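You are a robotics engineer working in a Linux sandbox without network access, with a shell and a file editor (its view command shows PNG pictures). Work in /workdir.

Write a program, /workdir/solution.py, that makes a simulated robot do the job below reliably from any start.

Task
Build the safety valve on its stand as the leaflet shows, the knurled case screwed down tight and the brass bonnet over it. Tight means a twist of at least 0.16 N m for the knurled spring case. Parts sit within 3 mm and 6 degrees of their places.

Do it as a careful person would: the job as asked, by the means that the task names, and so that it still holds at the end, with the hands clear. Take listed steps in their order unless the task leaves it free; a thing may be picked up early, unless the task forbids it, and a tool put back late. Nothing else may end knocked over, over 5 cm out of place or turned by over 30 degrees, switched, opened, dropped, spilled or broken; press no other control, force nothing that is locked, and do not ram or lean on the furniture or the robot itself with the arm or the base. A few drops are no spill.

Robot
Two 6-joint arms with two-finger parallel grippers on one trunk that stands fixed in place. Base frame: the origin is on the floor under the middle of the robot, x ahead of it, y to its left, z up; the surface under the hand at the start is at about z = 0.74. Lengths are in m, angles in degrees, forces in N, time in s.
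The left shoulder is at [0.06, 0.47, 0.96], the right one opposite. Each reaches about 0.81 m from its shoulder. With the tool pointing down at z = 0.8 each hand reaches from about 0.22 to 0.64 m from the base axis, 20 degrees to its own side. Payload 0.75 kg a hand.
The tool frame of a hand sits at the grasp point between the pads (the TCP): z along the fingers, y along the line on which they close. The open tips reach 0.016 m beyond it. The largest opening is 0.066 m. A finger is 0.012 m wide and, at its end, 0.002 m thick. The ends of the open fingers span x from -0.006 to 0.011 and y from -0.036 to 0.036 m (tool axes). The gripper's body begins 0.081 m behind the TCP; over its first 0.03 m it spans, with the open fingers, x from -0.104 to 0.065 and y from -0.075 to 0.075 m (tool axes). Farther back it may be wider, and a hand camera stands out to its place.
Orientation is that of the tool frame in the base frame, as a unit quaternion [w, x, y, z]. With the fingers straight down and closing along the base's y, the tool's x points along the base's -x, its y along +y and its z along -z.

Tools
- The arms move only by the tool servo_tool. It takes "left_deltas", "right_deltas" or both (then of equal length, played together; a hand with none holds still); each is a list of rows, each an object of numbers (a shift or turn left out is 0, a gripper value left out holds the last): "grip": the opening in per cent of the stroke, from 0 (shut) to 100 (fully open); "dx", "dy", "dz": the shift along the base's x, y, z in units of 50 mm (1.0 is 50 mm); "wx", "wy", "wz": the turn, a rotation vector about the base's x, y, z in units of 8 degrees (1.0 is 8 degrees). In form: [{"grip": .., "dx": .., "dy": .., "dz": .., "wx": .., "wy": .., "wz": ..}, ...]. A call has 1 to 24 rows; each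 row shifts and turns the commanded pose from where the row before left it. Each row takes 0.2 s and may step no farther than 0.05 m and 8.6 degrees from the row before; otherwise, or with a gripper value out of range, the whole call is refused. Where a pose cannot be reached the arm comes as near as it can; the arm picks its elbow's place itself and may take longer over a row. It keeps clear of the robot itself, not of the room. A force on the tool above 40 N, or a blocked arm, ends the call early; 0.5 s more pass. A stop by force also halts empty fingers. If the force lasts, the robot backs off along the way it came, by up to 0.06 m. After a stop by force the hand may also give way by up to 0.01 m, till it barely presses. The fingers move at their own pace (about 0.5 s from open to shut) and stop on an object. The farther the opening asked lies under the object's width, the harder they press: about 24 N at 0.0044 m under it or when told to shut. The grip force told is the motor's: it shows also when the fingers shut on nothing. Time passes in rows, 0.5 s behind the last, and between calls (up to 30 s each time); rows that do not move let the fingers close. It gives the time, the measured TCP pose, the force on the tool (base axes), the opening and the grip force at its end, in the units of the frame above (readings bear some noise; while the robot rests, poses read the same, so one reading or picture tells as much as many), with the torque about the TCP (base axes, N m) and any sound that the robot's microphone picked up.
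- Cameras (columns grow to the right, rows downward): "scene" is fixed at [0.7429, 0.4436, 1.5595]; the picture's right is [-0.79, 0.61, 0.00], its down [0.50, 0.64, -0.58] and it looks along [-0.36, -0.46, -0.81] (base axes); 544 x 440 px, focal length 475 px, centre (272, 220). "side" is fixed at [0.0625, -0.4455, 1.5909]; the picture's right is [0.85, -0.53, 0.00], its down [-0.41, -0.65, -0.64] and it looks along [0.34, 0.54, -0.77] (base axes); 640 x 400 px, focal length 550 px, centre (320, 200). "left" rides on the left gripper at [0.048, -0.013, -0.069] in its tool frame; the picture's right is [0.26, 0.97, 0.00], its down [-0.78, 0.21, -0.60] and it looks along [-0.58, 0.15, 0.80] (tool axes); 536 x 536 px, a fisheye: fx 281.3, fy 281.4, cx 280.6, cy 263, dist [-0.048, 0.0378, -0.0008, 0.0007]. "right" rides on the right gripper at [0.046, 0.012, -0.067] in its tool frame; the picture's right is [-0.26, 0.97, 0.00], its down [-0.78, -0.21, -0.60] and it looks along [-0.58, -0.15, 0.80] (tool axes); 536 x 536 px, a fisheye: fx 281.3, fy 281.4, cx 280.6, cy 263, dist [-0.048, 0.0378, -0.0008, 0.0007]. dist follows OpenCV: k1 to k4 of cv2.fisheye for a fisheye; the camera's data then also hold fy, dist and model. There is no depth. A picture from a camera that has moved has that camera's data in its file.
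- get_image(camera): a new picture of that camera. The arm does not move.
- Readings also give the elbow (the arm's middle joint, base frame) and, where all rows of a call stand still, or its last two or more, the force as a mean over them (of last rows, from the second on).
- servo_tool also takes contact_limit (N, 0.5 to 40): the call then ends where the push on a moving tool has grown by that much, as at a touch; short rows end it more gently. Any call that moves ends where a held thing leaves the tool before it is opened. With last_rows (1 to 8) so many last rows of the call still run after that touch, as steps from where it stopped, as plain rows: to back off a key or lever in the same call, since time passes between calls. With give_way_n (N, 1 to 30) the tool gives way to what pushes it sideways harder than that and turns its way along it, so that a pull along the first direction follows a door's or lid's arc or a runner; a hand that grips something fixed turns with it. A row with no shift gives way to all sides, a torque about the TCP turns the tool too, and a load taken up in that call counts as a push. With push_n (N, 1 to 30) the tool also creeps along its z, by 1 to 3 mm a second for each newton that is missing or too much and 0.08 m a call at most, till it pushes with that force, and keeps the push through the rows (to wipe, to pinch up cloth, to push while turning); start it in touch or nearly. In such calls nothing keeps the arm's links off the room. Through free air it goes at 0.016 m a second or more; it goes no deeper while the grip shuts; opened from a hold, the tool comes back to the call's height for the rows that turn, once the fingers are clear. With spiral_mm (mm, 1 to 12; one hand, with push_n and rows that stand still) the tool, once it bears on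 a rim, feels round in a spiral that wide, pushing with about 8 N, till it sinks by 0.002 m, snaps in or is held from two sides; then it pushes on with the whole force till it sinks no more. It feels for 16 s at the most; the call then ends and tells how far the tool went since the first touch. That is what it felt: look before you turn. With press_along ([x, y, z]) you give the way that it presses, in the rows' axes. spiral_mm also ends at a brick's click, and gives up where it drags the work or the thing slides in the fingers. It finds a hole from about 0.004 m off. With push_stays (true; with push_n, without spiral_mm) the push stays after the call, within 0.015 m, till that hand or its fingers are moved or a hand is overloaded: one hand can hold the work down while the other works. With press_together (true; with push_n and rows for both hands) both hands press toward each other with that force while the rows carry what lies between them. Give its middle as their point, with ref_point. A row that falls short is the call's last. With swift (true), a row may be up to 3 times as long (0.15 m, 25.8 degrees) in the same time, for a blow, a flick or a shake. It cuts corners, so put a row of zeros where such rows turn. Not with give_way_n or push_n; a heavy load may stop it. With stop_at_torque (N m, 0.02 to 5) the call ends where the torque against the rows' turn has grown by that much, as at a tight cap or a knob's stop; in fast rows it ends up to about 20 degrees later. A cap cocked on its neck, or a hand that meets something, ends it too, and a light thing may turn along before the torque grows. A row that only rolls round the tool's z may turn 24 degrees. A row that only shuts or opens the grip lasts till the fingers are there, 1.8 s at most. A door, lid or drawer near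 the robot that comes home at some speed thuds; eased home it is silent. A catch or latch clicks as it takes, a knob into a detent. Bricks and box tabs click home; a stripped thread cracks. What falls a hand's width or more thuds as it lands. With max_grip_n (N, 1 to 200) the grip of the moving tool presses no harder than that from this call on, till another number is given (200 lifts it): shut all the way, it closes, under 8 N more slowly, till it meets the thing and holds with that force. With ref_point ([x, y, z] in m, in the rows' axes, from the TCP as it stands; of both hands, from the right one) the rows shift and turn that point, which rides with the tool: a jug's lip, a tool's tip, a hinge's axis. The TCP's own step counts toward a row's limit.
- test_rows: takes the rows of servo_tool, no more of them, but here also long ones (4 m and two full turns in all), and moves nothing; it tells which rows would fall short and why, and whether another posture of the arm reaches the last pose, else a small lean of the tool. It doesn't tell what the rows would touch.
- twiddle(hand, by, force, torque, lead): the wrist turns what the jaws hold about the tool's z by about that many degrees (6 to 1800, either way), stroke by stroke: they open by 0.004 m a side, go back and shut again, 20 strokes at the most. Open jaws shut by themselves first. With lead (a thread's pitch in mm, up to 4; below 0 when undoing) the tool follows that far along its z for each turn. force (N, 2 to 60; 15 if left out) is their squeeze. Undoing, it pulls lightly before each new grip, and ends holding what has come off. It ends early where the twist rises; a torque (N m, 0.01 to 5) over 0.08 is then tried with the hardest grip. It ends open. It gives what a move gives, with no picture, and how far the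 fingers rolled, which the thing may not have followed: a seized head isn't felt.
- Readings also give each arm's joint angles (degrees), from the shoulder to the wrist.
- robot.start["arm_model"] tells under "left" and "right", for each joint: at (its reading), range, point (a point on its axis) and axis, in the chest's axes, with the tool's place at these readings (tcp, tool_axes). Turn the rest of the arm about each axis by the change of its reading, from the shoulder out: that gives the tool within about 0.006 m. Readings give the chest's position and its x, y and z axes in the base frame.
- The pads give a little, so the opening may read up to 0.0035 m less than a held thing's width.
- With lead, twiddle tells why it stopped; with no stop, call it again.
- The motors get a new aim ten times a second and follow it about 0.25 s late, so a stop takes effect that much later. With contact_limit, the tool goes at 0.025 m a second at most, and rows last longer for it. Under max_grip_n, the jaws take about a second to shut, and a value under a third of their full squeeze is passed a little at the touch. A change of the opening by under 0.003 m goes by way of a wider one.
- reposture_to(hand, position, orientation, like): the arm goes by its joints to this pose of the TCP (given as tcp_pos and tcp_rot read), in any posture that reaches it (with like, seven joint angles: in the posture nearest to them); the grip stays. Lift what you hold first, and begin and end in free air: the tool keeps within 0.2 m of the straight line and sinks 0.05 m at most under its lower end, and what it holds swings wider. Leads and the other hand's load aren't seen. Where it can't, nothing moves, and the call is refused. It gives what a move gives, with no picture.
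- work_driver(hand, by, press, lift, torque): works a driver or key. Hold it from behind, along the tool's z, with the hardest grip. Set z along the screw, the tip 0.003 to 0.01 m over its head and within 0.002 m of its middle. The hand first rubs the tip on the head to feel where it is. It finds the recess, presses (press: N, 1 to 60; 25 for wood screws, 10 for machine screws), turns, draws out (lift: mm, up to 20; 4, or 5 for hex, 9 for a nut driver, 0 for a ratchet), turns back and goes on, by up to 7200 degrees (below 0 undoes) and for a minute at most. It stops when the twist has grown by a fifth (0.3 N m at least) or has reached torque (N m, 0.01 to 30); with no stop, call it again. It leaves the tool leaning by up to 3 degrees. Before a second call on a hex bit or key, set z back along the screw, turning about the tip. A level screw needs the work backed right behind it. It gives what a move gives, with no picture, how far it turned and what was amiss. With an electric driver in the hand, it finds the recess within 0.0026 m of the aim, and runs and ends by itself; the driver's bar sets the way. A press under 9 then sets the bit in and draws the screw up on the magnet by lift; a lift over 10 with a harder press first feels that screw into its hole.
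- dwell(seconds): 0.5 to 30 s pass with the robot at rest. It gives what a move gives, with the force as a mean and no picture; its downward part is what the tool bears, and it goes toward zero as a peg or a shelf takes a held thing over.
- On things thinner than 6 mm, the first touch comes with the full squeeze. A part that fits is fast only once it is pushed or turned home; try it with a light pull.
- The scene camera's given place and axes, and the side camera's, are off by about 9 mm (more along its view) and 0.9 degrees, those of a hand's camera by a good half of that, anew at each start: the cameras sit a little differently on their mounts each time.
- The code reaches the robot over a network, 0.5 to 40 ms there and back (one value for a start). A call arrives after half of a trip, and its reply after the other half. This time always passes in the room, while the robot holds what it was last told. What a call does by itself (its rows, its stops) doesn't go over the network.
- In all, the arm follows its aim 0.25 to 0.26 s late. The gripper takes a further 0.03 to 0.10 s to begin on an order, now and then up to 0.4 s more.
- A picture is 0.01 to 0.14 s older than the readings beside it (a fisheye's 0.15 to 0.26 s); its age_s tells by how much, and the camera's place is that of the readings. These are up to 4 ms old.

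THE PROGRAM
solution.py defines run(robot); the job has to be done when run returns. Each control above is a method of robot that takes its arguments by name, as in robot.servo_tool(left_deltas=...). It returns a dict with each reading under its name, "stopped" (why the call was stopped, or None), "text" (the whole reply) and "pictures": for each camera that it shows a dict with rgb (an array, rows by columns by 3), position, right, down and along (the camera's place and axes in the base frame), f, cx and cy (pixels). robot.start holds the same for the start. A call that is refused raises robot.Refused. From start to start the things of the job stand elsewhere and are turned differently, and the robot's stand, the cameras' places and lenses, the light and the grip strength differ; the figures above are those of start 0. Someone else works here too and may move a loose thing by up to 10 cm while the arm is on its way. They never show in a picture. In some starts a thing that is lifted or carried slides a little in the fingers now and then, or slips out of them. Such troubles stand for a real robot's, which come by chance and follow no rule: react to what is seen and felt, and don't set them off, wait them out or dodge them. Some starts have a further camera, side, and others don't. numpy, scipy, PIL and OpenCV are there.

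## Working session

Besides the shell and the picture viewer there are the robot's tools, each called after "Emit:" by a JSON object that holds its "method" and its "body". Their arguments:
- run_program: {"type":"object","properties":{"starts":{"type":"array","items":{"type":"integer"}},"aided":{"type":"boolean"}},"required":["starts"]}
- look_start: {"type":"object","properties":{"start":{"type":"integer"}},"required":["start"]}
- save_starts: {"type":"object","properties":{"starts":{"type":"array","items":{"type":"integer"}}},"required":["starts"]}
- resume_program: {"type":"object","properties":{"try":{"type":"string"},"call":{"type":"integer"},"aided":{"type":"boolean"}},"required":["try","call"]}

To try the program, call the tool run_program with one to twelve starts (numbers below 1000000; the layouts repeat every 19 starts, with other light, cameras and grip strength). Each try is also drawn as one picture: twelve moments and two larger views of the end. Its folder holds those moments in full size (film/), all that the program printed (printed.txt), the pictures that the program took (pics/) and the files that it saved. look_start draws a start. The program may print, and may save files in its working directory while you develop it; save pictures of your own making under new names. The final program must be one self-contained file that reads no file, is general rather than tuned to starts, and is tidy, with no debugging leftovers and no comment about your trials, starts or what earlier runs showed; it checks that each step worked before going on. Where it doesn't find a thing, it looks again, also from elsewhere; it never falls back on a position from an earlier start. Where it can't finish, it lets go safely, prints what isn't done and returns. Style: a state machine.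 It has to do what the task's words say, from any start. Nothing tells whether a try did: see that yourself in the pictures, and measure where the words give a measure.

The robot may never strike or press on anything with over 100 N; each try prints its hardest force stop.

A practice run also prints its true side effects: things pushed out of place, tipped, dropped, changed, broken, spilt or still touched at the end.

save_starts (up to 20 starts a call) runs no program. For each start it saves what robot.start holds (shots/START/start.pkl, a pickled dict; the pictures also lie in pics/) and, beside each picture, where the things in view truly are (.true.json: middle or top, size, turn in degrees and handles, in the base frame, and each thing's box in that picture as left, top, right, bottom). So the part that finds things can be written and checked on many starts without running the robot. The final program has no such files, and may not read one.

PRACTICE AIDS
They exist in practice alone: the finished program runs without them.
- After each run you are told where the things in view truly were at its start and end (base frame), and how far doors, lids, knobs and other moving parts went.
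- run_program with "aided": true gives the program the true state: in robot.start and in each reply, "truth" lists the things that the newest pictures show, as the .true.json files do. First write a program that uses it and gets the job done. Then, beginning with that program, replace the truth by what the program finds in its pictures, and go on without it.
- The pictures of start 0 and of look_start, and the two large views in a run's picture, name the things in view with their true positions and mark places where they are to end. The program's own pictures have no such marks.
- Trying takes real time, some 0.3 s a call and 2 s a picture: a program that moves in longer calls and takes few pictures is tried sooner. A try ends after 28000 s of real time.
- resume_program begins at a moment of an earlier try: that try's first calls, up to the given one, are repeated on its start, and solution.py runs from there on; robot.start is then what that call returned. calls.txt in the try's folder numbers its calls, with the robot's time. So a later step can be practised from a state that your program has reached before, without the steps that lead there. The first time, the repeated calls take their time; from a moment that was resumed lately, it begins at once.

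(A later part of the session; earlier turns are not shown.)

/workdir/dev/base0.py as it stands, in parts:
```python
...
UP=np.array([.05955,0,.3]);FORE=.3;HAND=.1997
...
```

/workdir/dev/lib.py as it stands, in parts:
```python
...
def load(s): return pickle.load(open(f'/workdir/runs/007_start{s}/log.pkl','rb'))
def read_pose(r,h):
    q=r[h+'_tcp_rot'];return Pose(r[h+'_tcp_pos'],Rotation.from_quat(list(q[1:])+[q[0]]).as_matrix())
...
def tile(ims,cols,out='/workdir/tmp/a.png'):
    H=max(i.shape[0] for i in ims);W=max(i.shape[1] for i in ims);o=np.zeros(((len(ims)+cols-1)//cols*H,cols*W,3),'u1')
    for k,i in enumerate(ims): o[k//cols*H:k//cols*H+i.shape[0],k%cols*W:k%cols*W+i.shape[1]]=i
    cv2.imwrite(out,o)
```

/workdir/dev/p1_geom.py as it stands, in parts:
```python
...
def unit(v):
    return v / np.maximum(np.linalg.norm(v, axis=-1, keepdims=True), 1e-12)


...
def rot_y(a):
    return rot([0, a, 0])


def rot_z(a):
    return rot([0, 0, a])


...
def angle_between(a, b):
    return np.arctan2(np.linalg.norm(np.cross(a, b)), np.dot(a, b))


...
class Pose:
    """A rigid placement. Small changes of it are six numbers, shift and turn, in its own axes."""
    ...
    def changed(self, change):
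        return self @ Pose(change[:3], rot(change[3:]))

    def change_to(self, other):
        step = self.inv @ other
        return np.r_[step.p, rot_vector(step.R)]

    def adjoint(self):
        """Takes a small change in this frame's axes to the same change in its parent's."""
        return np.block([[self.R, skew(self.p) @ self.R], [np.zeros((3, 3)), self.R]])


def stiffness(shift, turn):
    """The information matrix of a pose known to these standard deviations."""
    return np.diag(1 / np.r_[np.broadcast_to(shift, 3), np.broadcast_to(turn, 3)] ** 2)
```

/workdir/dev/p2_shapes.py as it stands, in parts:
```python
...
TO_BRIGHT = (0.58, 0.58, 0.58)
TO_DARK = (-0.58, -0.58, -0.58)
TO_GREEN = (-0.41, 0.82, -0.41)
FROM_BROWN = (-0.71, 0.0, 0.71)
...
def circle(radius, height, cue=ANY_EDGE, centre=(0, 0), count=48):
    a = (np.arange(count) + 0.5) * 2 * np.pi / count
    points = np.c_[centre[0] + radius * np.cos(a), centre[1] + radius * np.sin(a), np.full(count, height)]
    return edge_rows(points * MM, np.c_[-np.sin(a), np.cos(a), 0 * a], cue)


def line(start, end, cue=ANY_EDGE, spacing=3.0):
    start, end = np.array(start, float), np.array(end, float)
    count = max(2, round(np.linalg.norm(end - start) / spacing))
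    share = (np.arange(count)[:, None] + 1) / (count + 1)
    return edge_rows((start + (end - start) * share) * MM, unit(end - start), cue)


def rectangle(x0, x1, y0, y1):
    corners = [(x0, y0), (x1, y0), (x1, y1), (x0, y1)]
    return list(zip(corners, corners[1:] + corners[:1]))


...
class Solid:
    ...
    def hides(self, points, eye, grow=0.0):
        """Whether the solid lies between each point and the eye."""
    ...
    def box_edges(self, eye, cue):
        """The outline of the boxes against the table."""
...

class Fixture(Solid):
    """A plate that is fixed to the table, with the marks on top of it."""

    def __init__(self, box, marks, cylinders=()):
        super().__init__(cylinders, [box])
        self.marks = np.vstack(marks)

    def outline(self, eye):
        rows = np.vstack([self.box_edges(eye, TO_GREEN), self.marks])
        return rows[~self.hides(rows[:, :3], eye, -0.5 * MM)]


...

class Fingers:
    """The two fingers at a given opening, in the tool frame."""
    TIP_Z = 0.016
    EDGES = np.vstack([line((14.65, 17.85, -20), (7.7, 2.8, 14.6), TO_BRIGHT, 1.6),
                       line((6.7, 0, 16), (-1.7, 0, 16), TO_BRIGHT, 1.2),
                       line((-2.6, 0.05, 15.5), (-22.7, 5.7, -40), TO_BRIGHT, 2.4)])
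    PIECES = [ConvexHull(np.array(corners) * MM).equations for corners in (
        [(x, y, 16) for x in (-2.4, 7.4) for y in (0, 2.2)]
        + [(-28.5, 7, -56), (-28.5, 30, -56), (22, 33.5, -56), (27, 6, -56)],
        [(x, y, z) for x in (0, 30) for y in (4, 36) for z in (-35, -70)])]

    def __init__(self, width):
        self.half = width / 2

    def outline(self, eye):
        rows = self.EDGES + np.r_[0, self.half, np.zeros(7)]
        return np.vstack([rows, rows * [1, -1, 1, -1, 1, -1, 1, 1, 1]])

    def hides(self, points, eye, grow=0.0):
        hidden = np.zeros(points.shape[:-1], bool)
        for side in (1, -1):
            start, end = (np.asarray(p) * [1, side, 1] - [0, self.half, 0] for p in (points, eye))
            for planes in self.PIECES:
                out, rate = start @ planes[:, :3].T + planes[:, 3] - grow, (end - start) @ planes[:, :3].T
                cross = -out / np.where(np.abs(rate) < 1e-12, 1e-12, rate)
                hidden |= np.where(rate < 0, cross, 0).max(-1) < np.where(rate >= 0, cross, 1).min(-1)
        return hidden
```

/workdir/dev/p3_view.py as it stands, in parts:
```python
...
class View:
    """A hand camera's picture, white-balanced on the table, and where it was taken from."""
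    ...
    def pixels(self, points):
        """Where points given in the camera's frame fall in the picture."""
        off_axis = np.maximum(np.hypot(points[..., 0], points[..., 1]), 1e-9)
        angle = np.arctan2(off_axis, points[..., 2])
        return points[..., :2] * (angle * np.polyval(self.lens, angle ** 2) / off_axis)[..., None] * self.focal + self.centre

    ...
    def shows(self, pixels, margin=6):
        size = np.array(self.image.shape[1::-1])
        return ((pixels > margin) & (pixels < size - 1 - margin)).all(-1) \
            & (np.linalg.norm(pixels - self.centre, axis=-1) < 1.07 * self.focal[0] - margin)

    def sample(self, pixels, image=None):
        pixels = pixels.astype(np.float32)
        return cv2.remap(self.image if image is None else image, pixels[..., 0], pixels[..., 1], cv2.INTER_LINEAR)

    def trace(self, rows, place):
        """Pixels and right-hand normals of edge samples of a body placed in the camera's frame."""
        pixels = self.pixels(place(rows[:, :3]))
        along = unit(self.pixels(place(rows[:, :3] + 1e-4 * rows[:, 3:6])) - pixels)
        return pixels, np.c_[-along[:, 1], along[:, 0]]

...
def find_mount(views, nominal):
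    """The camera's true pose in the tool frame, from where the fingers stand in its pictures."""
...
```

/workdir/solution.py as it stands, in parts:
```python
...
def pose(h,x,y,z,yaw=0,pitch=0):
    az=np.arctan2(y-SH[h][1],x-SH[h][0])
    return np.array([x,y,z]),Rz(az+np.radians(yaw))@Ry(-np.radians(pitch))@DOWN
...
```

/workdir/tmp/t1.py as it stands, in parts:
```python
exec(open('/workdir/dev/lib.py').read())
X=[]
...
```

View /workdir/start0/pics/000_scene.png

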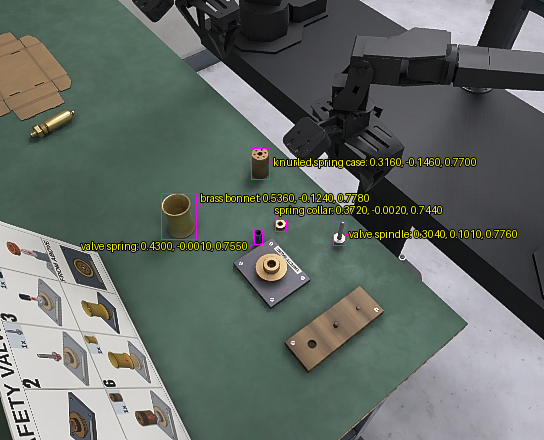

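```bash
cd /workdir
cat tmp/t3.py; python3 - <<'E'
import pickle,json
d,off,F=pickle.load(open('/workdir/tmp/fits2.pkl','rb'));print(d,off,len(F))
L=pickle.load(open('/workdir/runs/007_start2/log.pkl','rb'));print(json.dumps(L[0]['truth'],indent=0)[:1800]);print(L[0]['r'])
E
ls start0/pics shots/0 shots/0/pics
```

```text
exec(open('/workdir/dev/ds.py').read())
F=pickle.load(open('tmp/fits.pkl','rb'));VV={s:views_of(s) for s in(2,6,12,16)}
items=[[s,h,i,VV[s][h][i],Pose(p,R)] for s,h,i,p,R,su,c in F if su>.38 and c>150]
d=dict(D0);keys=[k for k in d if k not in('py','ox','oy')];d['ph']=10;
off={s:np.array([-21,162,0.]) for s in VV}
def raw(B,eye,o):
    R=[];M=[]
    for k,(b,p) in enumerate(B.parts):
        if k: p=Pose(np.r_[o[:2],0]*MM,rot_z(o[2]*DEG))
        e=p.inv(eye);r=np.vstack([b.box_edges(e,TO_GREEN),b.marks]);M.append(~b.hides(r[:,:3],e,-.5*MM));R.append(np.c_[p(r[:,:3]),r[:,3:6]@p.R.T,r[:,6:]])
    return np.vstack(R),np.concatenate(M)
class Fixed:
    def __init__(s,B,o): s.B=B;s.o=o
    def outline(s,eye): r,m=raw(s.B,eye,s.o);return r[m]
nk=len(keys);S=list(VV)
for reach in(4,3,3,2,2,2):
    B=Bench(d);Bs=[Bench({**d,k:d[k]+1e-3}) for k in keys];H=np.zeros((nk+12,nk+12));g=np.zeros(nk+12);sup=[];RES=[]
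    for it in items:
        s,h,i,v,place=it;bl=[(v.fingers,v.mount.inv)];A=place.adjoint()
        f=Fit(v,Fixed(B,off[s]),place,A.T@stiffness(.02,5*DEG)@A,(reach,reach),bl);it[4]=place=f.place;sup.append(f.support)
        eye=place.inv.p;rows,m=raw(B,eye,off[s]);P=place(rows[:,:3]);m&=v.shows(v.pixels(P))&~v.fingers.hides(v.mount(P),v.mount.p,.001)
        px,n=v.trace(rows[m],place);o,c=v.edges(px,n,rows[m,6:],reach);w=np.clip((c-.02)/.06,0,1)/(1+(o/(reach/3))**2)**2
        Jp=f.slopes(v,rows[m,:3],px,n);Js=np.zeros((m.sum(),nk+12))
        for j,b in enumerate(Bs):
            r2=raw(b,eye,off[s])[0]
            if len(r2)==len(rows): Js[:,j]=((v.pixels(place(r2[m,:3]))-px)*n).sum(1)/1e-3
        for j in range(3): Js[:,nk+3*S.index(s)+j]=((v.pixels(place(raw(B,eye,off[s]+np.eye(3)[j]*1e-3)[0][m,:3]))-px)*n).sum(1)/1e-3
        K=np.linalg.solve(Jp.T*w@Jp,Jp.T*w);Jr=Js-Jp@(K@Js);orr=o-Jp@(K@o);H+=Jr.T*w@Jr;g+=Jr.T@(w*orr)
    dx=np.linalg.solve(H+np.eye(len(H))*1,g)
    for j,k in enumerate(keys): d[k]+=dx[j]
    for j,s in enumerate(S): off[s]=off[s]+dx[nk+3*j:nk+3*j+3]
    print(np.mean(sup))
print({k:round(float(x),2) for k,x in d.items()},off)
pickle.dump((d,off,[(s,h,i,p.p,p.R) for s,h,i,v,p in items]),open('tmp/fits2.pkl','wb'))
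ims=[]
for k in(2,16,30,52,60,75):
    s,h,i,v,place=items[k];ims.append(overlay(v,[(Fixed(B,off[s]),place,[(v.fingers,v.mount.inv)])],3,(v.pixels(place.p),265)))
tile(ims,3)
{'px': np.float64(47.97123319712032), 'py': 60, 'l0': np.float64(-45.66128022901728), 'l1': np.float64(-34.39188485570513), 'ly': np.float64(37.274929295127976), 'lz': np.float64(10.119803372391681), 'sr': np.float64(3.904058113671835), 'sz': np.float64(9.759185254311829), 'sx': np.float64(37.15878708443339), 'sy': np.float64(49.134572436395125), 'fr': np.float64(30.246294963688293), 'fz': np.float64(23.433587876045593), 'br': np.float64(14.825239255312212), 'bz': np.float64(36.11666839566486), 'hr': np.float64(7.508534973753497), 'hz': np.float64(34.15824680695083), 'rx': np.float64(90.58217054170878), 'ry': np.float64(32.110971299993885), 'rsx': np.float64(80.36144085867869), 'rsy': np.float64(22.02040818164386), 'rhr': np.float64(7.738603255594729), 'rhx': np.float64(55.160448747348376), 'ox': -21, 'oy': 162, 'ph': 10} {2: array([-2.02063496e+01,  1.60588074e+02,  5.01492389e-02]), 6: array([-2.01607813e+01,  1.60639072e+02, -3.89062686e-02]), 12: array([-2.01654545e+01,  1.60611264e+02,  3.44686372e-02]), 16: array([-2.01876294e+01,  1.60661237e+02,  8.91808474e-03])} 83
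[
{
"name": "valve spindle",
"centre": [
0.356,
-0.128,
0.776
],
"size": [
0.024,
0.024,
0.072
],
"yaw": -156.0,
"tilt": 0,
"foot_top_z": [
0.74,
0.812
]
},
{
"name": "valve spring",
"centre": [
0.491,
-0.042,
0.755
],
"size": [
0.017,
0.017,
0.03
],
"yaw": -53.0,
"tilt": 0,
"foot_top_z": [
0.74,
0.77
]
},
{
"name": "spring collar",
"centre": [
0.485,
0.242,
0.744
],
"size": [
0.023,
0.023,
0.009
],
"yaw": 150.0,
"tilt": 0,
"foot_top_z": [
0.74,
0.749
]
},
{
"name": "brass bonnet",
"centre": [
0.48,
-0.132,
0.778
],
"size": [
0.058,
0.058,
0.077
],
"yaw": -129.0,
"tilt": 0,
"foot_top_z": [
0.74,
0.817
]
},
{
"name": "knurled spring case",
"centre": [
0.502,
0.011,
0.77
],
"size": [
0.04,
0.04,
0.061
],
"yaw": 95.0,
"tilt": 0,
"foot_top_z": [
0.74,
0.801
]
},
{
"name": "safety valve leaflet",
"centre": [
0.71,
0.056,
0.873
],
"size": [
0.42,
0.193,
0.265
],
"yaw": -97.0,
"tilt": 0,
"foot_top_z": [
0.74,
1.005
]
},
{
"name": "steam whistle",
"centre": [
0.525,
-0.615,
0.754
],
"size": [
0.032,
0.116,
0.028
],
"yaw": -82.0,
"tilt": 0,
"foot_top_z": [
0.74,
0.768
]
}
]
{'stopped': None, 't': 8.7, 'left_tcp_pos': [0.3583, 0.054, 0.9491], 'left_tcp_rot': [-0.004, 0.212, 0.977, -0.003], 'left_wrist_force': [-2.3, 3.9, -0.4], 'left_mean force': [-2.82, 4.17, -1.09], 'left_moment': [-0.02, -0.02, -0.03], 'left_gripper_width': 0.0661, 'left_gripper_force': 0.0, 'left_joint angles': [54.1, 33.2, 0.0, 62.5, 0.6, 84.5, 29.6], 'left_elbow': [0.1847, 0.2956, 1.1757], 'right_tcp_pos': [0.3287, -0.3289, 1.0027], 'right_tcp_rot': [-0.006, -0.237, 0.972, 0.008], 'right_wrist_force': [1.0, 1.8, 0.4], 'right_mean force': [1.52, 1.13, 0.69], 'right_moment': [-0.04, 0.04, -0.01], 'right_gripper_width': 0.066, 'right_gripper_force': 0.0, 'right_joint angles': [27.0, -8.9, 0.0, 111.1, 1.1, 78.4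, -0.6], 'right_elbow': [0.0716, -0.4628, 1.2668], 'chest position': [-0.0001, -0.0001, 0.9601], 'chest axes': [[1.0, 0.0, 0.0], [0.0, 1.0, 0.0], [0.0, 0.0, 1.0]], 'truth': [{'name': 'valve spindle', 'centre': [0.356, -0.128, 0.776], 'size': [0.024, 0.024, 0.072], 'yaw': -156.0, 'tilt': 0, 'foot_top_z': [0.74, 0.812]}, {'name': 'valve spring', 'centre': [0.491, -0.042, 0.755], 'size': [0.017, 0.017, 0.03], 'yaw': -53.0, 'tilt': 0, 'foot_top_z': [0.74, 0.77]}, {'name': 'spring collar', 'centre': [0.485, 0.242, 0.744], 'size': [0.023, 0.023, 0.009], 'yaw': 150.0, 'tilt': 0, 'foot_top_z': [0.74, 0.749]}, {'name': 'brass bonnet', 'centre': [0.48, -0.132, 0.778], 'size': [0.058, 0.058, 0.077], 'yaw': -129.0, 'tilt': 0, 'foot_top_z': [0.74, 0.817]}, {'name': 'knurled spring case', 'centre': [0.502, 0.011, 0.77], 'size': [0.04, 0.04, 0.061], 'yaw': 95.0, 'tilt': 0, 'foot_top_z': [0.74, 0.801]}, {'name': 'safety valve leaflet', 'centre': [0.71, 0.056, 0.873], 'size': [0.42, 0.193, 0.265], 'yaw': -97.0, 'tilt': 0, 'foot_top_z': [0.74, 1.005]}, {'name': 'steam whistle', 'centre': [0.525, -0.615, 0.754], 'size': [0.032, 0.116, 0.028], 'yaw': -82.0, 'tilt': 0, 'foot_top_z': [0.74, 0.768]}]}
shots/0:
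pics
start.pkl

shots/0/pics:
000_left.json
000_left.png
000_left.true.json
000_right.json
000_right.png
000_right.true.json
000_scene.json
000_scene.png
000_scene.true.json
000_side.json
000_side.png
000_side.true.json

start0/pics:
000_left.json
000_left.png
000_right.json
000_right.png
000_scene.json
000_scene.png
000_side.json
000_side.png
```

```bash
cd /workdir; python3 - <<'E'
s=open('dev/p2_shapes.py').read()
a=s.index('class Fixture(Solid):');b=s.index('class Fingers:')
new='''class Bench(Solid):
    """The stand with the valve's base, and the rack fixed beside it. The origin is on the table under the valve."""
    MARKS = np.vstack([line((*a, 10.1), (*b, 10.1), TO_DARK) for a, b in rectangle(-45.5, -34.3, -37.1, 37.1)]
                      + [circle(3.9, 9.8, TO_DARK, (i * 37, j * 49), 12) for i in (-1, 1) for j in (-1, 1)]
                      + [circle(30.1, 23.3, FROM_BROWN), circle(14.8, 36, count=24), circle(7.5, 34, TO_BRIGHT, count=20)]
                      + [circle(3.9, 13.8, TO_DARK, centre, 12) for centre in ((60, 138), (-100, 182))]
                      + [circle(7.7, 14, TO_BRIGHT, (35, 160), 16)])

    def __init__(self):
        super().__init__([(25, 10, 18), (30.1, 20.3, 23.3), (14.8, 23.3, 34)],
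                         [(-47.8, 47.8, -59.8, 59.8, 0, 10), (-110.2, 70.2, 128, 192, 0, 14)])

    def outline(self, eye):
        rows = np.vstack([self.box_edges(eye, TO_GREEN), self.MARKS])
        return rows[~self.hides(rows[:, :3], eye, -0.5 * MM)]


BENCH = Bench()


'''
open('dev/p2_shapes.py','w').write(s[:a]+new+s[b:])
E
cat > dev/p4_kin.py <<'E'


# ---------------------------------------------------------------- kinematics and calibration

class Linkage:
    """An arm's six moving joints: base turn, shoulder, elbow, forearm roll, wrist pitch, wrist roll."""
    UPPER, FOREARM, HAND = np.array([0.05955, 0, 0.3]), 0.3, 0.1997
    LOW = np.array([-172, -100, 16, -170, 12, -172]) * DEG
    HIGH = np.array([172, 68, 172, 170, 122, 172]) * DEG

    def __init__(self, side):
        self.side = side
        self.shoulder = np.array([0.06, 0.47 if side == 'left' else -0.47, 0.96])
        self.signs = np.array([-1, 1, 1, -1, 1, -1]) if side == 'left' else np.ones(6)

    def forward(self, q):
        upper = rot_z(q[0]) @ rot_y(q[1])
        fore = upper @ rot_y(q[2])
        R = fore @ rot_z(q[3]) @ rot_y(q[4]) @ rot_z(q[5])
        return Pose(self.shoulder + upper @ self.UPPER + fore[:, 2] * self.FOREARM + R[:, 2] * self.HAND, R)

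    def slopes(self, q):
        tool = self.forward(q)
        return np.array([tool.change_to(self.forward(q + 1e-5 * e)) for e in np.eye(6)]).T / 1e-5

    def inverse(self, tool):
        wrist = tool.p - tool.axis * self.HAND - self.shoulder
        upper, crook = np.linalg.norm(self.UPPER), np.arctan2(self.UPPER[0], self.UPPER[2])
        bend = np.arccos(np.clip((wrist @ wrist - upper ** 2 - self.FOREARM ** 2) / (2 * upper * self.FOREARM), -1, 1))
        turn = np.arctan2(wrist[1], wrist[0])
        lift = angle_between(wrist, UP) - np.arctan2(self.FOREARM * np.sin(bend), upper + self.FOREARM * np.cos(bend))
        M = (rot_z(turn) @ rot_y(lift + bend)).T @ tool.R
        return np.array([turn, lift - crook, bend + crook, np.arctan2(M[1, 2], M[0, 2]),
                         np.arccos(np.clip(M[2, 2], -1, 1)), np.arctan2(M[2, 1], -M[2, 0])])

    def margin(self, q):
        return min((q - self.LOW).min(), (self.HIGH - q).min())

    def joints(self, reply):
        """The joint readings, sharpened with the finer reading of the tool's pose."""
        q = np.array(reply[self.side + '_joint angles'])[[0, 1, 3, 4, 5, 6]] * DEG * self.signs
        tool = Pose(reply[self.side + '_tcp_pos'], Rotation.from_quat(np.roll(reply[self.side + '_tcp_rot'], -1)).as_matrix())
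        J, weight = self.slopes(q), stiffness(0.1 * MM, 1e-3)
        return q + np.linalg.solve(J.T @ weight @ J + np.eye(6) / 6e-4 ** 2, J.T @ weight @ self.forward(q).change_to(tool))


class Calibration:
    """The stand's place and the arms' errors, fitted to all the sightings of the stand.

    The unknowns are the stand's x, y and turn, and for each arm six joint offsets and a small
    change of the tool frame.
    """
    SPREAD = np.r_[1, 1, 1, np.tile(np.r_[np.array([1, 0.6, 0.8, 1.5, 1.5, 1.8]) * DEG, [0.7 * MM] * 3, [0.2 * DEG] * 3], 2)]
    VIEW_NOISE = np.linalg.inv(stiffness(0.35 * MM, 0.1 * DEG))

    def __init__(self):
        self.values, self.sightings, self.covariance = np.zeros(27), [], np.diag(self.SPREAD ** 2)

    @property
    def stand(self):
        return Pose([*self.values[:2], TABLE_Z], rot_z(self.values[2]))

    @staticmethod
    def columns(linkage):
        return slice(3, 15) if linkage.side == 'left' else slice(15, 27)

    def tool(self, linkage, q):
        errors = self.values[self.columns(linkage)]
        return linkage.forward(q + errors[:6]).changed(errors[6:])

    def joints(self, linkage, tool):
        errors = self.values[self.columns(linkage)]
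        return linkage.inverse(tool @ Pose().changed(errors[6:]).inv) - errors[:6]

    def expectation(self, linkage, q, mount):
        """The stand's pose in the camera's frame, its slopes by the unknowns, and the noise of one view."""
        seen = self.tool(linkage, q).inv @ self.stand
        back = seen.inv.adjoint()
        slopes = np.zeros((6, 27))
        slopes[:3, :2], slopes[5, 2] = self.stand.R[:2].T, 1
        slopes[:, self.columns(linkage)] = -back @ np.hstack([linkage.slopes(q), np.eye(6)])
        return mount.inv @ seen, slopes, back @ self.VIEW_NOISE @ back.T

    def add(self, linkage, q, mount, fit):
        self.sightings.append((linkage, q, mount, fit.place, np.linalg.inv(fit.info + stiffness(0.1, 1.0))))
        for _ in range(3):
            info, pull = np.diag(1 / self.SPREAD ** 2), -self.values / self.SPREAD ** 2
            for linkage, q, mount, place, blur in self.sightings:
                expected, slopes, noise = self.expectation(linkage, q, mount)
                miss, weight = expected.change_to(place), np.linalg.inv(noise + blur)
                if len(self.sightings) > 4:
                    weight /= 1 + miss @ weight @ miss / 30
                info, pull = info + slopes.T @ weight @ slopes, pull + slopes.T @ weight @ miss
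            self.covariance = np.linalg.inv(info)
            self.values = self.values + self.covariance @ pull
E
cat > dev/ds.py <<'E'
exec(open('/workdir/dev/lib.py').read())
LK={h:Linkage(h) for h in('left','right')}
def views_of(s):
    L=load(s);out={}
    for h in('left','right'):
        E=[e for e in L if e['h']==h];V=[]
        for e in E:
            v=View(e['pic']);v.fingers=Fingers(e['r'][h+'_gripper_width']);v.read=read_pose(e['r'],h);v.r=e['r'];v.truth=e['truth'];v.q=LK[h].joints(e['r']);v.h=h;V.append(v)
        m=find_mount([V[0],V[12],V[13]],V[0].read.inv@V[0].camera)
        for v in V: v.mount=m;v.camera=v.read@m
        out[h]=V
    return out
def coarse(v,guess):
    G=np.stack(np.meshgrid(np.arange(-60,60,3.),np.arange(-60,60,3.),np.arange(-20,21,5.)),-1).reshape(-1,3)*MM
    place=v.camera.inv@Pose(guess);rows=BENCH.outline(place.inv.p)[::3]
    px,n=v.trace(rows,place);U=v.pixels(place(rows[:,:3]+G[:,None]))
    d=v.sample(U+3*n)-v.sample(U-3*n)
    sc=np.tanh((d*rows[:,6:]).sum(-1)/.1).mean(1)
    return Pose(guess+G[sc.argmax()])
def calibrated(s,verbose=False):
    VV=views_of(s);C=Calibration();C.values[:2]={2:(.360,.022),6:(.405,-.071),12:(.402,.024),16:(.405,.024)}[s]
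    for h in VV:
        for i,v in enumerate(VV[h][:12]):
            e,S,N=C.expectation(LK[h],v.q,v.mount);cov=S@C.covariance@S.T+N;start=None
            if i==0: start=v.camera.inv@coarse(v,C.stand.p)
            f=Fit(v,BENCH,e,np.linalg.inv(cov),(10,8,6,4,3,2,2) if i<3 else (5,4,3,2,2),[(v.fingers,v.mount.inv)],start)
            if verbose: print(h,i,f.count,round(f.support,2),e.change_to(f.place)*np.r_[[1e3]*3,[1/DEG]*3])
            v.fit=f
            if f.support>.45 and f.count>60: C.add(LK[h],v.q,v.mount,f)
    for h in VV:
        for v in VV[h]:
            e,S,N=C.expectation(LK[h],v.q,v.mount)
            f=Fit(v,BENCH,e,np.linalg.inv(N),(3,2,2),[(v.fingers,v.mount.inv)])
            v.camera=C.stand@(f.place if f.support>.45 else e).inv
    return C,VV
E
cat > tmp/t5.py <<'E'
exec(open('/workdir/dev/ds.py').read())
for s in(2,6,12,16):
    t=time.time();C,VV=calibrated(s,True);print(s,time.time()-t,C.values[:2]*1e3,C.values[2]/DEG)
    for x in(C.values[3:15],C.values[15:]): print('   ',x[:6]/DEG,x[6:9]*1e3,x[9:]/DEG)
E
python3 tmp/t5.py
```

```text
left 0 434 0.72 [-13.36   9.13   0.87   0.17   2.77  -0.28]
left 1 378 0.75 [ 0.31  0.25 -0.05  0.04  0.08 -0.04]
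left 2 402 0.77 [ 0.88  0.45 -0.2   0.1   0.09  0.01]
left 3 414 0.77 [ 0.07  0.17 -0.03 -0.01  0.09 -0.02]
left 4 248 0.64 [-0.17 -0.31  0.02 -0.04  0.02 -0.  ]
left 5 98 0.71 [ 0.44  0.43  0.11  0.06 -0.09 -0.02]
left 6 8 0.0 [0. 0. 0. 0. 0. 0.]
left 7 407 0.81 [-0.01 -0.15  0.06  0.09  0.06  0.01]
left 8 371 0.79 [-0.14 -0.1   0.16  0.03  0.02  0.01]
left 9 359 0.67 [ 0.31 -0.27  0.09 -0.03  0.01  0.07]
left 10 264 0.67 [-0.19 -0.08  0.22 -0.03  0.04 -0.03]
left 11 431 0.73 [-0.1  -0.09 -0.   -0.01  0.02  0.03]
right 0 333 0.75 [-11.13   3.45   1.95   0.94  -0.98   1.57]
right 1 223 0.66 [-0.29 -0.22 -0.19  0.12 -0.08  0.03]
right 2 319 0.73 [-0.29 -0.8  -0.43  0.12 -0.16 -0.  ]
right 3 357 0.79 [ 0.09 -0.12 -0.42  0.02 -0.03 -0.02]
right 4 168 0.67 [ 0.   -0.25 -0.4  -0.11 -0.03  0.04]
right 5 297 0.77 [-0.01 -0.36  0.05  0.01 -0.03  0.06]
right 6 140 0.63 [-0.45  0.26  0.15  0.06  0.04  0.15]
right 7 231 0.8 [-0.33  0.08 -0.21  0.03  0.08 -0.01]
right 8 219 0.74 [ 0.    0.12 -0.08  0.05 -0.01  0.  ]
right 9 64 0.83 [-0.03  0.36  0.2   0.04 -0.   -0.  ]
right 10 8 0.0 [0. 0. 0. 0. 0. 0.]
right 11 358 0.66 [ 0.25 -0.13  0.29  0.02 -0.04 -0.01]
2 1.7950239181518555 [357.04  22.81] -0.5263908054376258
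    [-1.3  -0.    0.12  2.24 -1.93 -1.32] [ 0.59 -0.11  0.11] [ 0.03 -0.03 -0.02]
    [-0.66  0.13 -0.26  0.24  1.42  2.07] [0.22 0.26 0.33] [0.07 0.05 0.03]
left 0 347 0.57 [-10.1  -18.04   7.7   -2.18   0.59  -1.81]
left 1 293 0.48 [ 0.16  1.44  0.07 -0.19 -0.19 -0.06]
left 2 358 0.6 [ 0.42  0.5  -0.45  0.04  0.25  0.04]
left 3 401 0.67 [ 0.2  -0.47  0.27 -0.15  0.11 -0.02]
left 4 344 0.56 [-0.87  0.25  0.14 -0.06 -0.1  -0.1 ]
left 5 358 0.65 [-0.04 -0.06  0.25 -0.04  0.    0.05]
left 6 271 0.72 [-0.29  0.14  0.01 -0.02  0.05  0.  ]
left 7 242 0.52 [ 0.03 -0.51  0.11 -0.04  0.05 -0.05]
left 8 241 0.46 [-0.24 -0.12 -0.04  0.    0.05 -0.03]
left 9 151 0.36 [-0.54 -0.   -0.31 -0.01  0.06 -0.02]
left 10 173 0.4 [-0.1   0.23 -0.03  0.   -0.01 -0.01]
left 11 430 0.65 [ 0.33 -0.11  0.23 -0.02 -0.03  0.01]
right 0 428 0.77 [-3.03 -9.57 -0.12 -0.33  2.01  1.18]
right 1 414 0.74 [-0.31  0.26 -0.18 -0.02  0.19  0.01]
right 2 359 0.75 [-0.32  0.33 -0.26  0.18  0.13  0.06]
right 3 367 0.69 [-0.49 -0.36 -0.04  0.09  0.2  -0.01]
right 4 368 0.74 [-0.51 -0.03 -0.14 -0.04 -0.03  0.03]
right 5 335 0.65 [-0.78  0.73  0.2   0.09  0.18  0.1 ]
right 6 174 0.55 [-0.33  0.78  0.22  0.08  0.07  0.15]
right 7 356 0.77 [0.11 0.77 0.25 0.03 0.05 0.01]
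right 8 402 0.78 [-0.13  0.12 -0.18  0.06  0.08  0.11]
right 9 303 0.84 [ 0.06  0.14 -0.02  0.02  0.06  0.01]
right 10 279 0.79 [-0.07 -0.37 -0.08 -0.04  0.01  0.02]
right 11 403 0.74 [ 0.19 -0.45  0.01 -0.04 -0.02 -0.02]
6 1.8470418453216553 [406.12 -70.49] 0.7608748843681482
    [ 0.18  0.3  -0.08  1.77  1.46 -2.55] [ 0.27 -0.05  0.24] [ 0.03 -0.09 -0.03]
    [ 1.11  0.4  -0.4  -1.24 -1.38  2.07] [ 0.5   0.14 -0.21] [ 0.2  -0.2   0.03]
left 0 468 0.72 [ 4.27 -9.11  1.63 -1.33 -1.13  0.37]
left 1 410 0.7 [ 0.13 -0.54 -0.08 -0.04 -0.05  0.01]
left 2 422 0.77 [ 0.29  0.42 -0.11  0.07  0.05 -0.01]
left 3 399 0.79 [ 0.    0.33 -0.15 -0.06  0.06  0.05]
left 4 369 0.66 [ 0.07 -0.19  0.05  0.08 -0.08 -0.07]
left 5 265 0.8 [ 0.08  0.27  0.25  0.06 -0.03  0.03]
left 6 129 0.79 [-0.02  0.17  0.16  0.   -0.02  0.04]
left 7 398 0.78 [ 0.2   0.08  0.25  0.01 -0.01 -0.01]
left 8 403 0.75 [ 0.09  0.12  0.08  0.   -0.    0.01]
left 9 293 0.68 [ 0.34 -0.09  0.2  -0.01 -0.    0.  ]
left 10 275 0.53 [ 0.21 -0.18  0.11 -0.01 -0.    0.05]
left 11 438 0.75 [ 0.05 -0.02  0.05 -0.    0.01  0.05]
right 0 288 0.81 [17.1   1.08 -1.13 -1.25 -2.79  1.86]
right 1 318 0.76 [ 0.22  0.35 -0.54 -0.04 -0.12 -0.11]
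right 2 249 0.79 [ 0.02 -0.08  0.01 -0.01  0.   -0.04]
right 3 268 0.79 [ 0.25  0.38 -0.12  0.05 -0.07 -0.04]
right 4 401 0.77 [-0.65  0.12 -0.19 -0.14 -0.13  0.02]
right 5 368 0.75 [ 0.41 -0.36 -0.11 -0.1  -0.05 -0.07]
right 6 216 0.73 [ 0.41 -0.27  0.09 -0.1  -0.07  0.01]
right 7 218 0.8 [-0.63 -0.24 -0.19 -0.    0.08  0.03]
right 8 216 0.82 [ 0.02 -0.03 -0.06  0.01 -0.   -0.02]
right 9 45 0.75 [-0.28  0.25 -0.04  0.02  0.03  0.03]
right 10 144 0.7 [ 0.11  0.24  0.07  0.01 -0.01 -0.01]
right 11 301 0.76 [ 0.11 -0.08  0.08  0.   -0.01 -0.05]
12 1.8877131938934326 [400.88  28.  ] 0.3669481775533416
    [ 0.41 -0.22  0.39  0.01  1.57  0.39] [0.7  0.19 0.14] [ 0.1  -0.01  0.  ]
    [-0.79 -0.29  0.21  2.96  0.83  0.26] [ 0.46 -0.07 -0.07] [-0.11 -0.09  0.  ]
left 0 468 0.73 [-7.12  4.21  1.48 -0.01  1.83  0.19]
left 1 417 0.73 [-0.49 -0.2  -0.59  0.02  0.09 -0.03]
left 2 449 0.75 [-0.24  0.11 -0.04  0.14  0.29  0.05]
left 3 399 0.75 [-0.21 -0.57 -0.22  0.01  0.19 -0.01]
left 4 370 0.67 [-0.43 -0.5  -0.46  0.06  0.03 -0.03]
left 5 255 0.83 [ 0.3  -0.32  0.41 -0.01 -0.01  0.04]
left 6 141 0.81 [-0.26 -0.15  0.25 -0.05  0.06  0.03]
left 7 408 0.75 [ 0.22 -0.9   0.52 -0.04  0.01 -0.02]
left 8 414 0.74 [ 0.06 -0.14  0.17 -0.04  0.05 -0.03]
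left 9 314 0.7 [-0.18  0.02 -0.32  0.01  0.1  -0.06]
left 10 291 0.53 [-0.19  0.32 -0.52  0.11 -0.01 -0.02]
left 11 468 0.74 [ 0.19  0.56 -0.06  0.07  0.01  0.02]
right 0 342 0.81 [-5.34  2.35  0.93  1.2   0.56 -0.99]
right 1 297 0.81 [ 0.01  0.68  0.23  0.13 -0.12 -0.05]
right 2 255 0.84 [-0.04 -0.1  -0.06  0.11  0.03 -0.05]
right 3 304 0.82 [-0.22 -0.4  -0.22  0.07  0.08 -0.07]
right 4 383 0.8 [ 0.17  0.46  0.33  0.02 -0.14  0.  ]
right 5 393 0.78 [-0.54 -0.04  0.08 -0.01  0.01  0.03]
right 6 226 0.74 [-0.52  0.34  0.07  0.08  0.06  0.06]
right 7 261 0.76 [ 0.13 -0.05  0.14  0.03  0.01 -0.05]
right 8 215 0.85 [ 0.13 -0.01 -0.12 -0.01  0.02 -0.03]
right 9 43 0.76 [ 0.14  0.1   0.15  0.01 -0.02 -0.  ]
right 10 138 0.74 [ 0.22  0.19  0.14  0.02 -0.02 -0.  ]
right 11 319 0.8 [-0.12 -0.05  0.01  0.02  0.02 -0.02]
16 1.827561378479004 [405.44  24.27] -0.17684129400471318
    [-0.62 -0.07  0.63  1.52 -1.7  -0.41] [ 0.51 -0.24 -0.08] [ 0.07 -0.1  -0.01]
    [ 0.25  0.29 -0.59 -1.24  1.03 -0.22] [0.53 0.36 0.13] [-0.08  0.01 -0.  ]
```

```bash
cd /workdir; cat > tmp/t6.py <<'E'
exec(open('/workdir/dev/ds.py').read())
ALL={s:calibrated(s) for s in(2,6,12,16)}
def rectify(v,c,half,n=300):
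    d=unit(c-v.camera.p);x=unit(np.cross(d,UP));y=np.cross(d,x)
    g=np.linspace(-half,half,n);P=c+g[None,:,None]*x+g[:,None,None]*y
    return np.clip(v.sample(v.pixels(v.camera.inv(P)))[...,::-1]*300,0,255).astype('u1')
name=sys.argv[1];half=float(sys.argv[2])*MM;cand=[]
for s,(C,VV) in ALL.items():
    for h in VV:
        for i,v in enumerate(VV[h][:13]):
            for t in v.truth:
                if name in t['name'] and 'case' not in t['name'].replace(name if 'case' in name else '#',''):
                    c=np.array(t['centre']);pc=v.camera.inv(c)
                    if v.shows(v.pixels(pc),40) and not v.fingers.hides(v.mount(pc)[None],v.mount.p,.004)[0]:
                        cand.append((np.linalg.norm(pc),s,h,i,v,c))
cand.sort(key=lambda a:a[0]);ims=[]
for d,s,h,i,v,c in cand[:15]:
    im=rectify(v,c,half);cv2.putText(im,f'{s}{h[0]}{i} {d*1000:.0f} {np.degrees(np.arcsin((v.camera.p-c)[2]/d)):.0f}',(2,14),0,.5,(255,255,255));ims.append(im)
tile(ims,5,'/workdir/tmp/%s.png'%sys.argv[3])
E
python3 tmp/t6.py spindle 45 a; python3 tmp/t6.py bonnet 58 b; python3 tmp/t6.py case 45 c;python3 tmp/t6.py "valve spring" 24 d; python3 tmp/t6.py collar 18 e
```

```text
(no output)
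```

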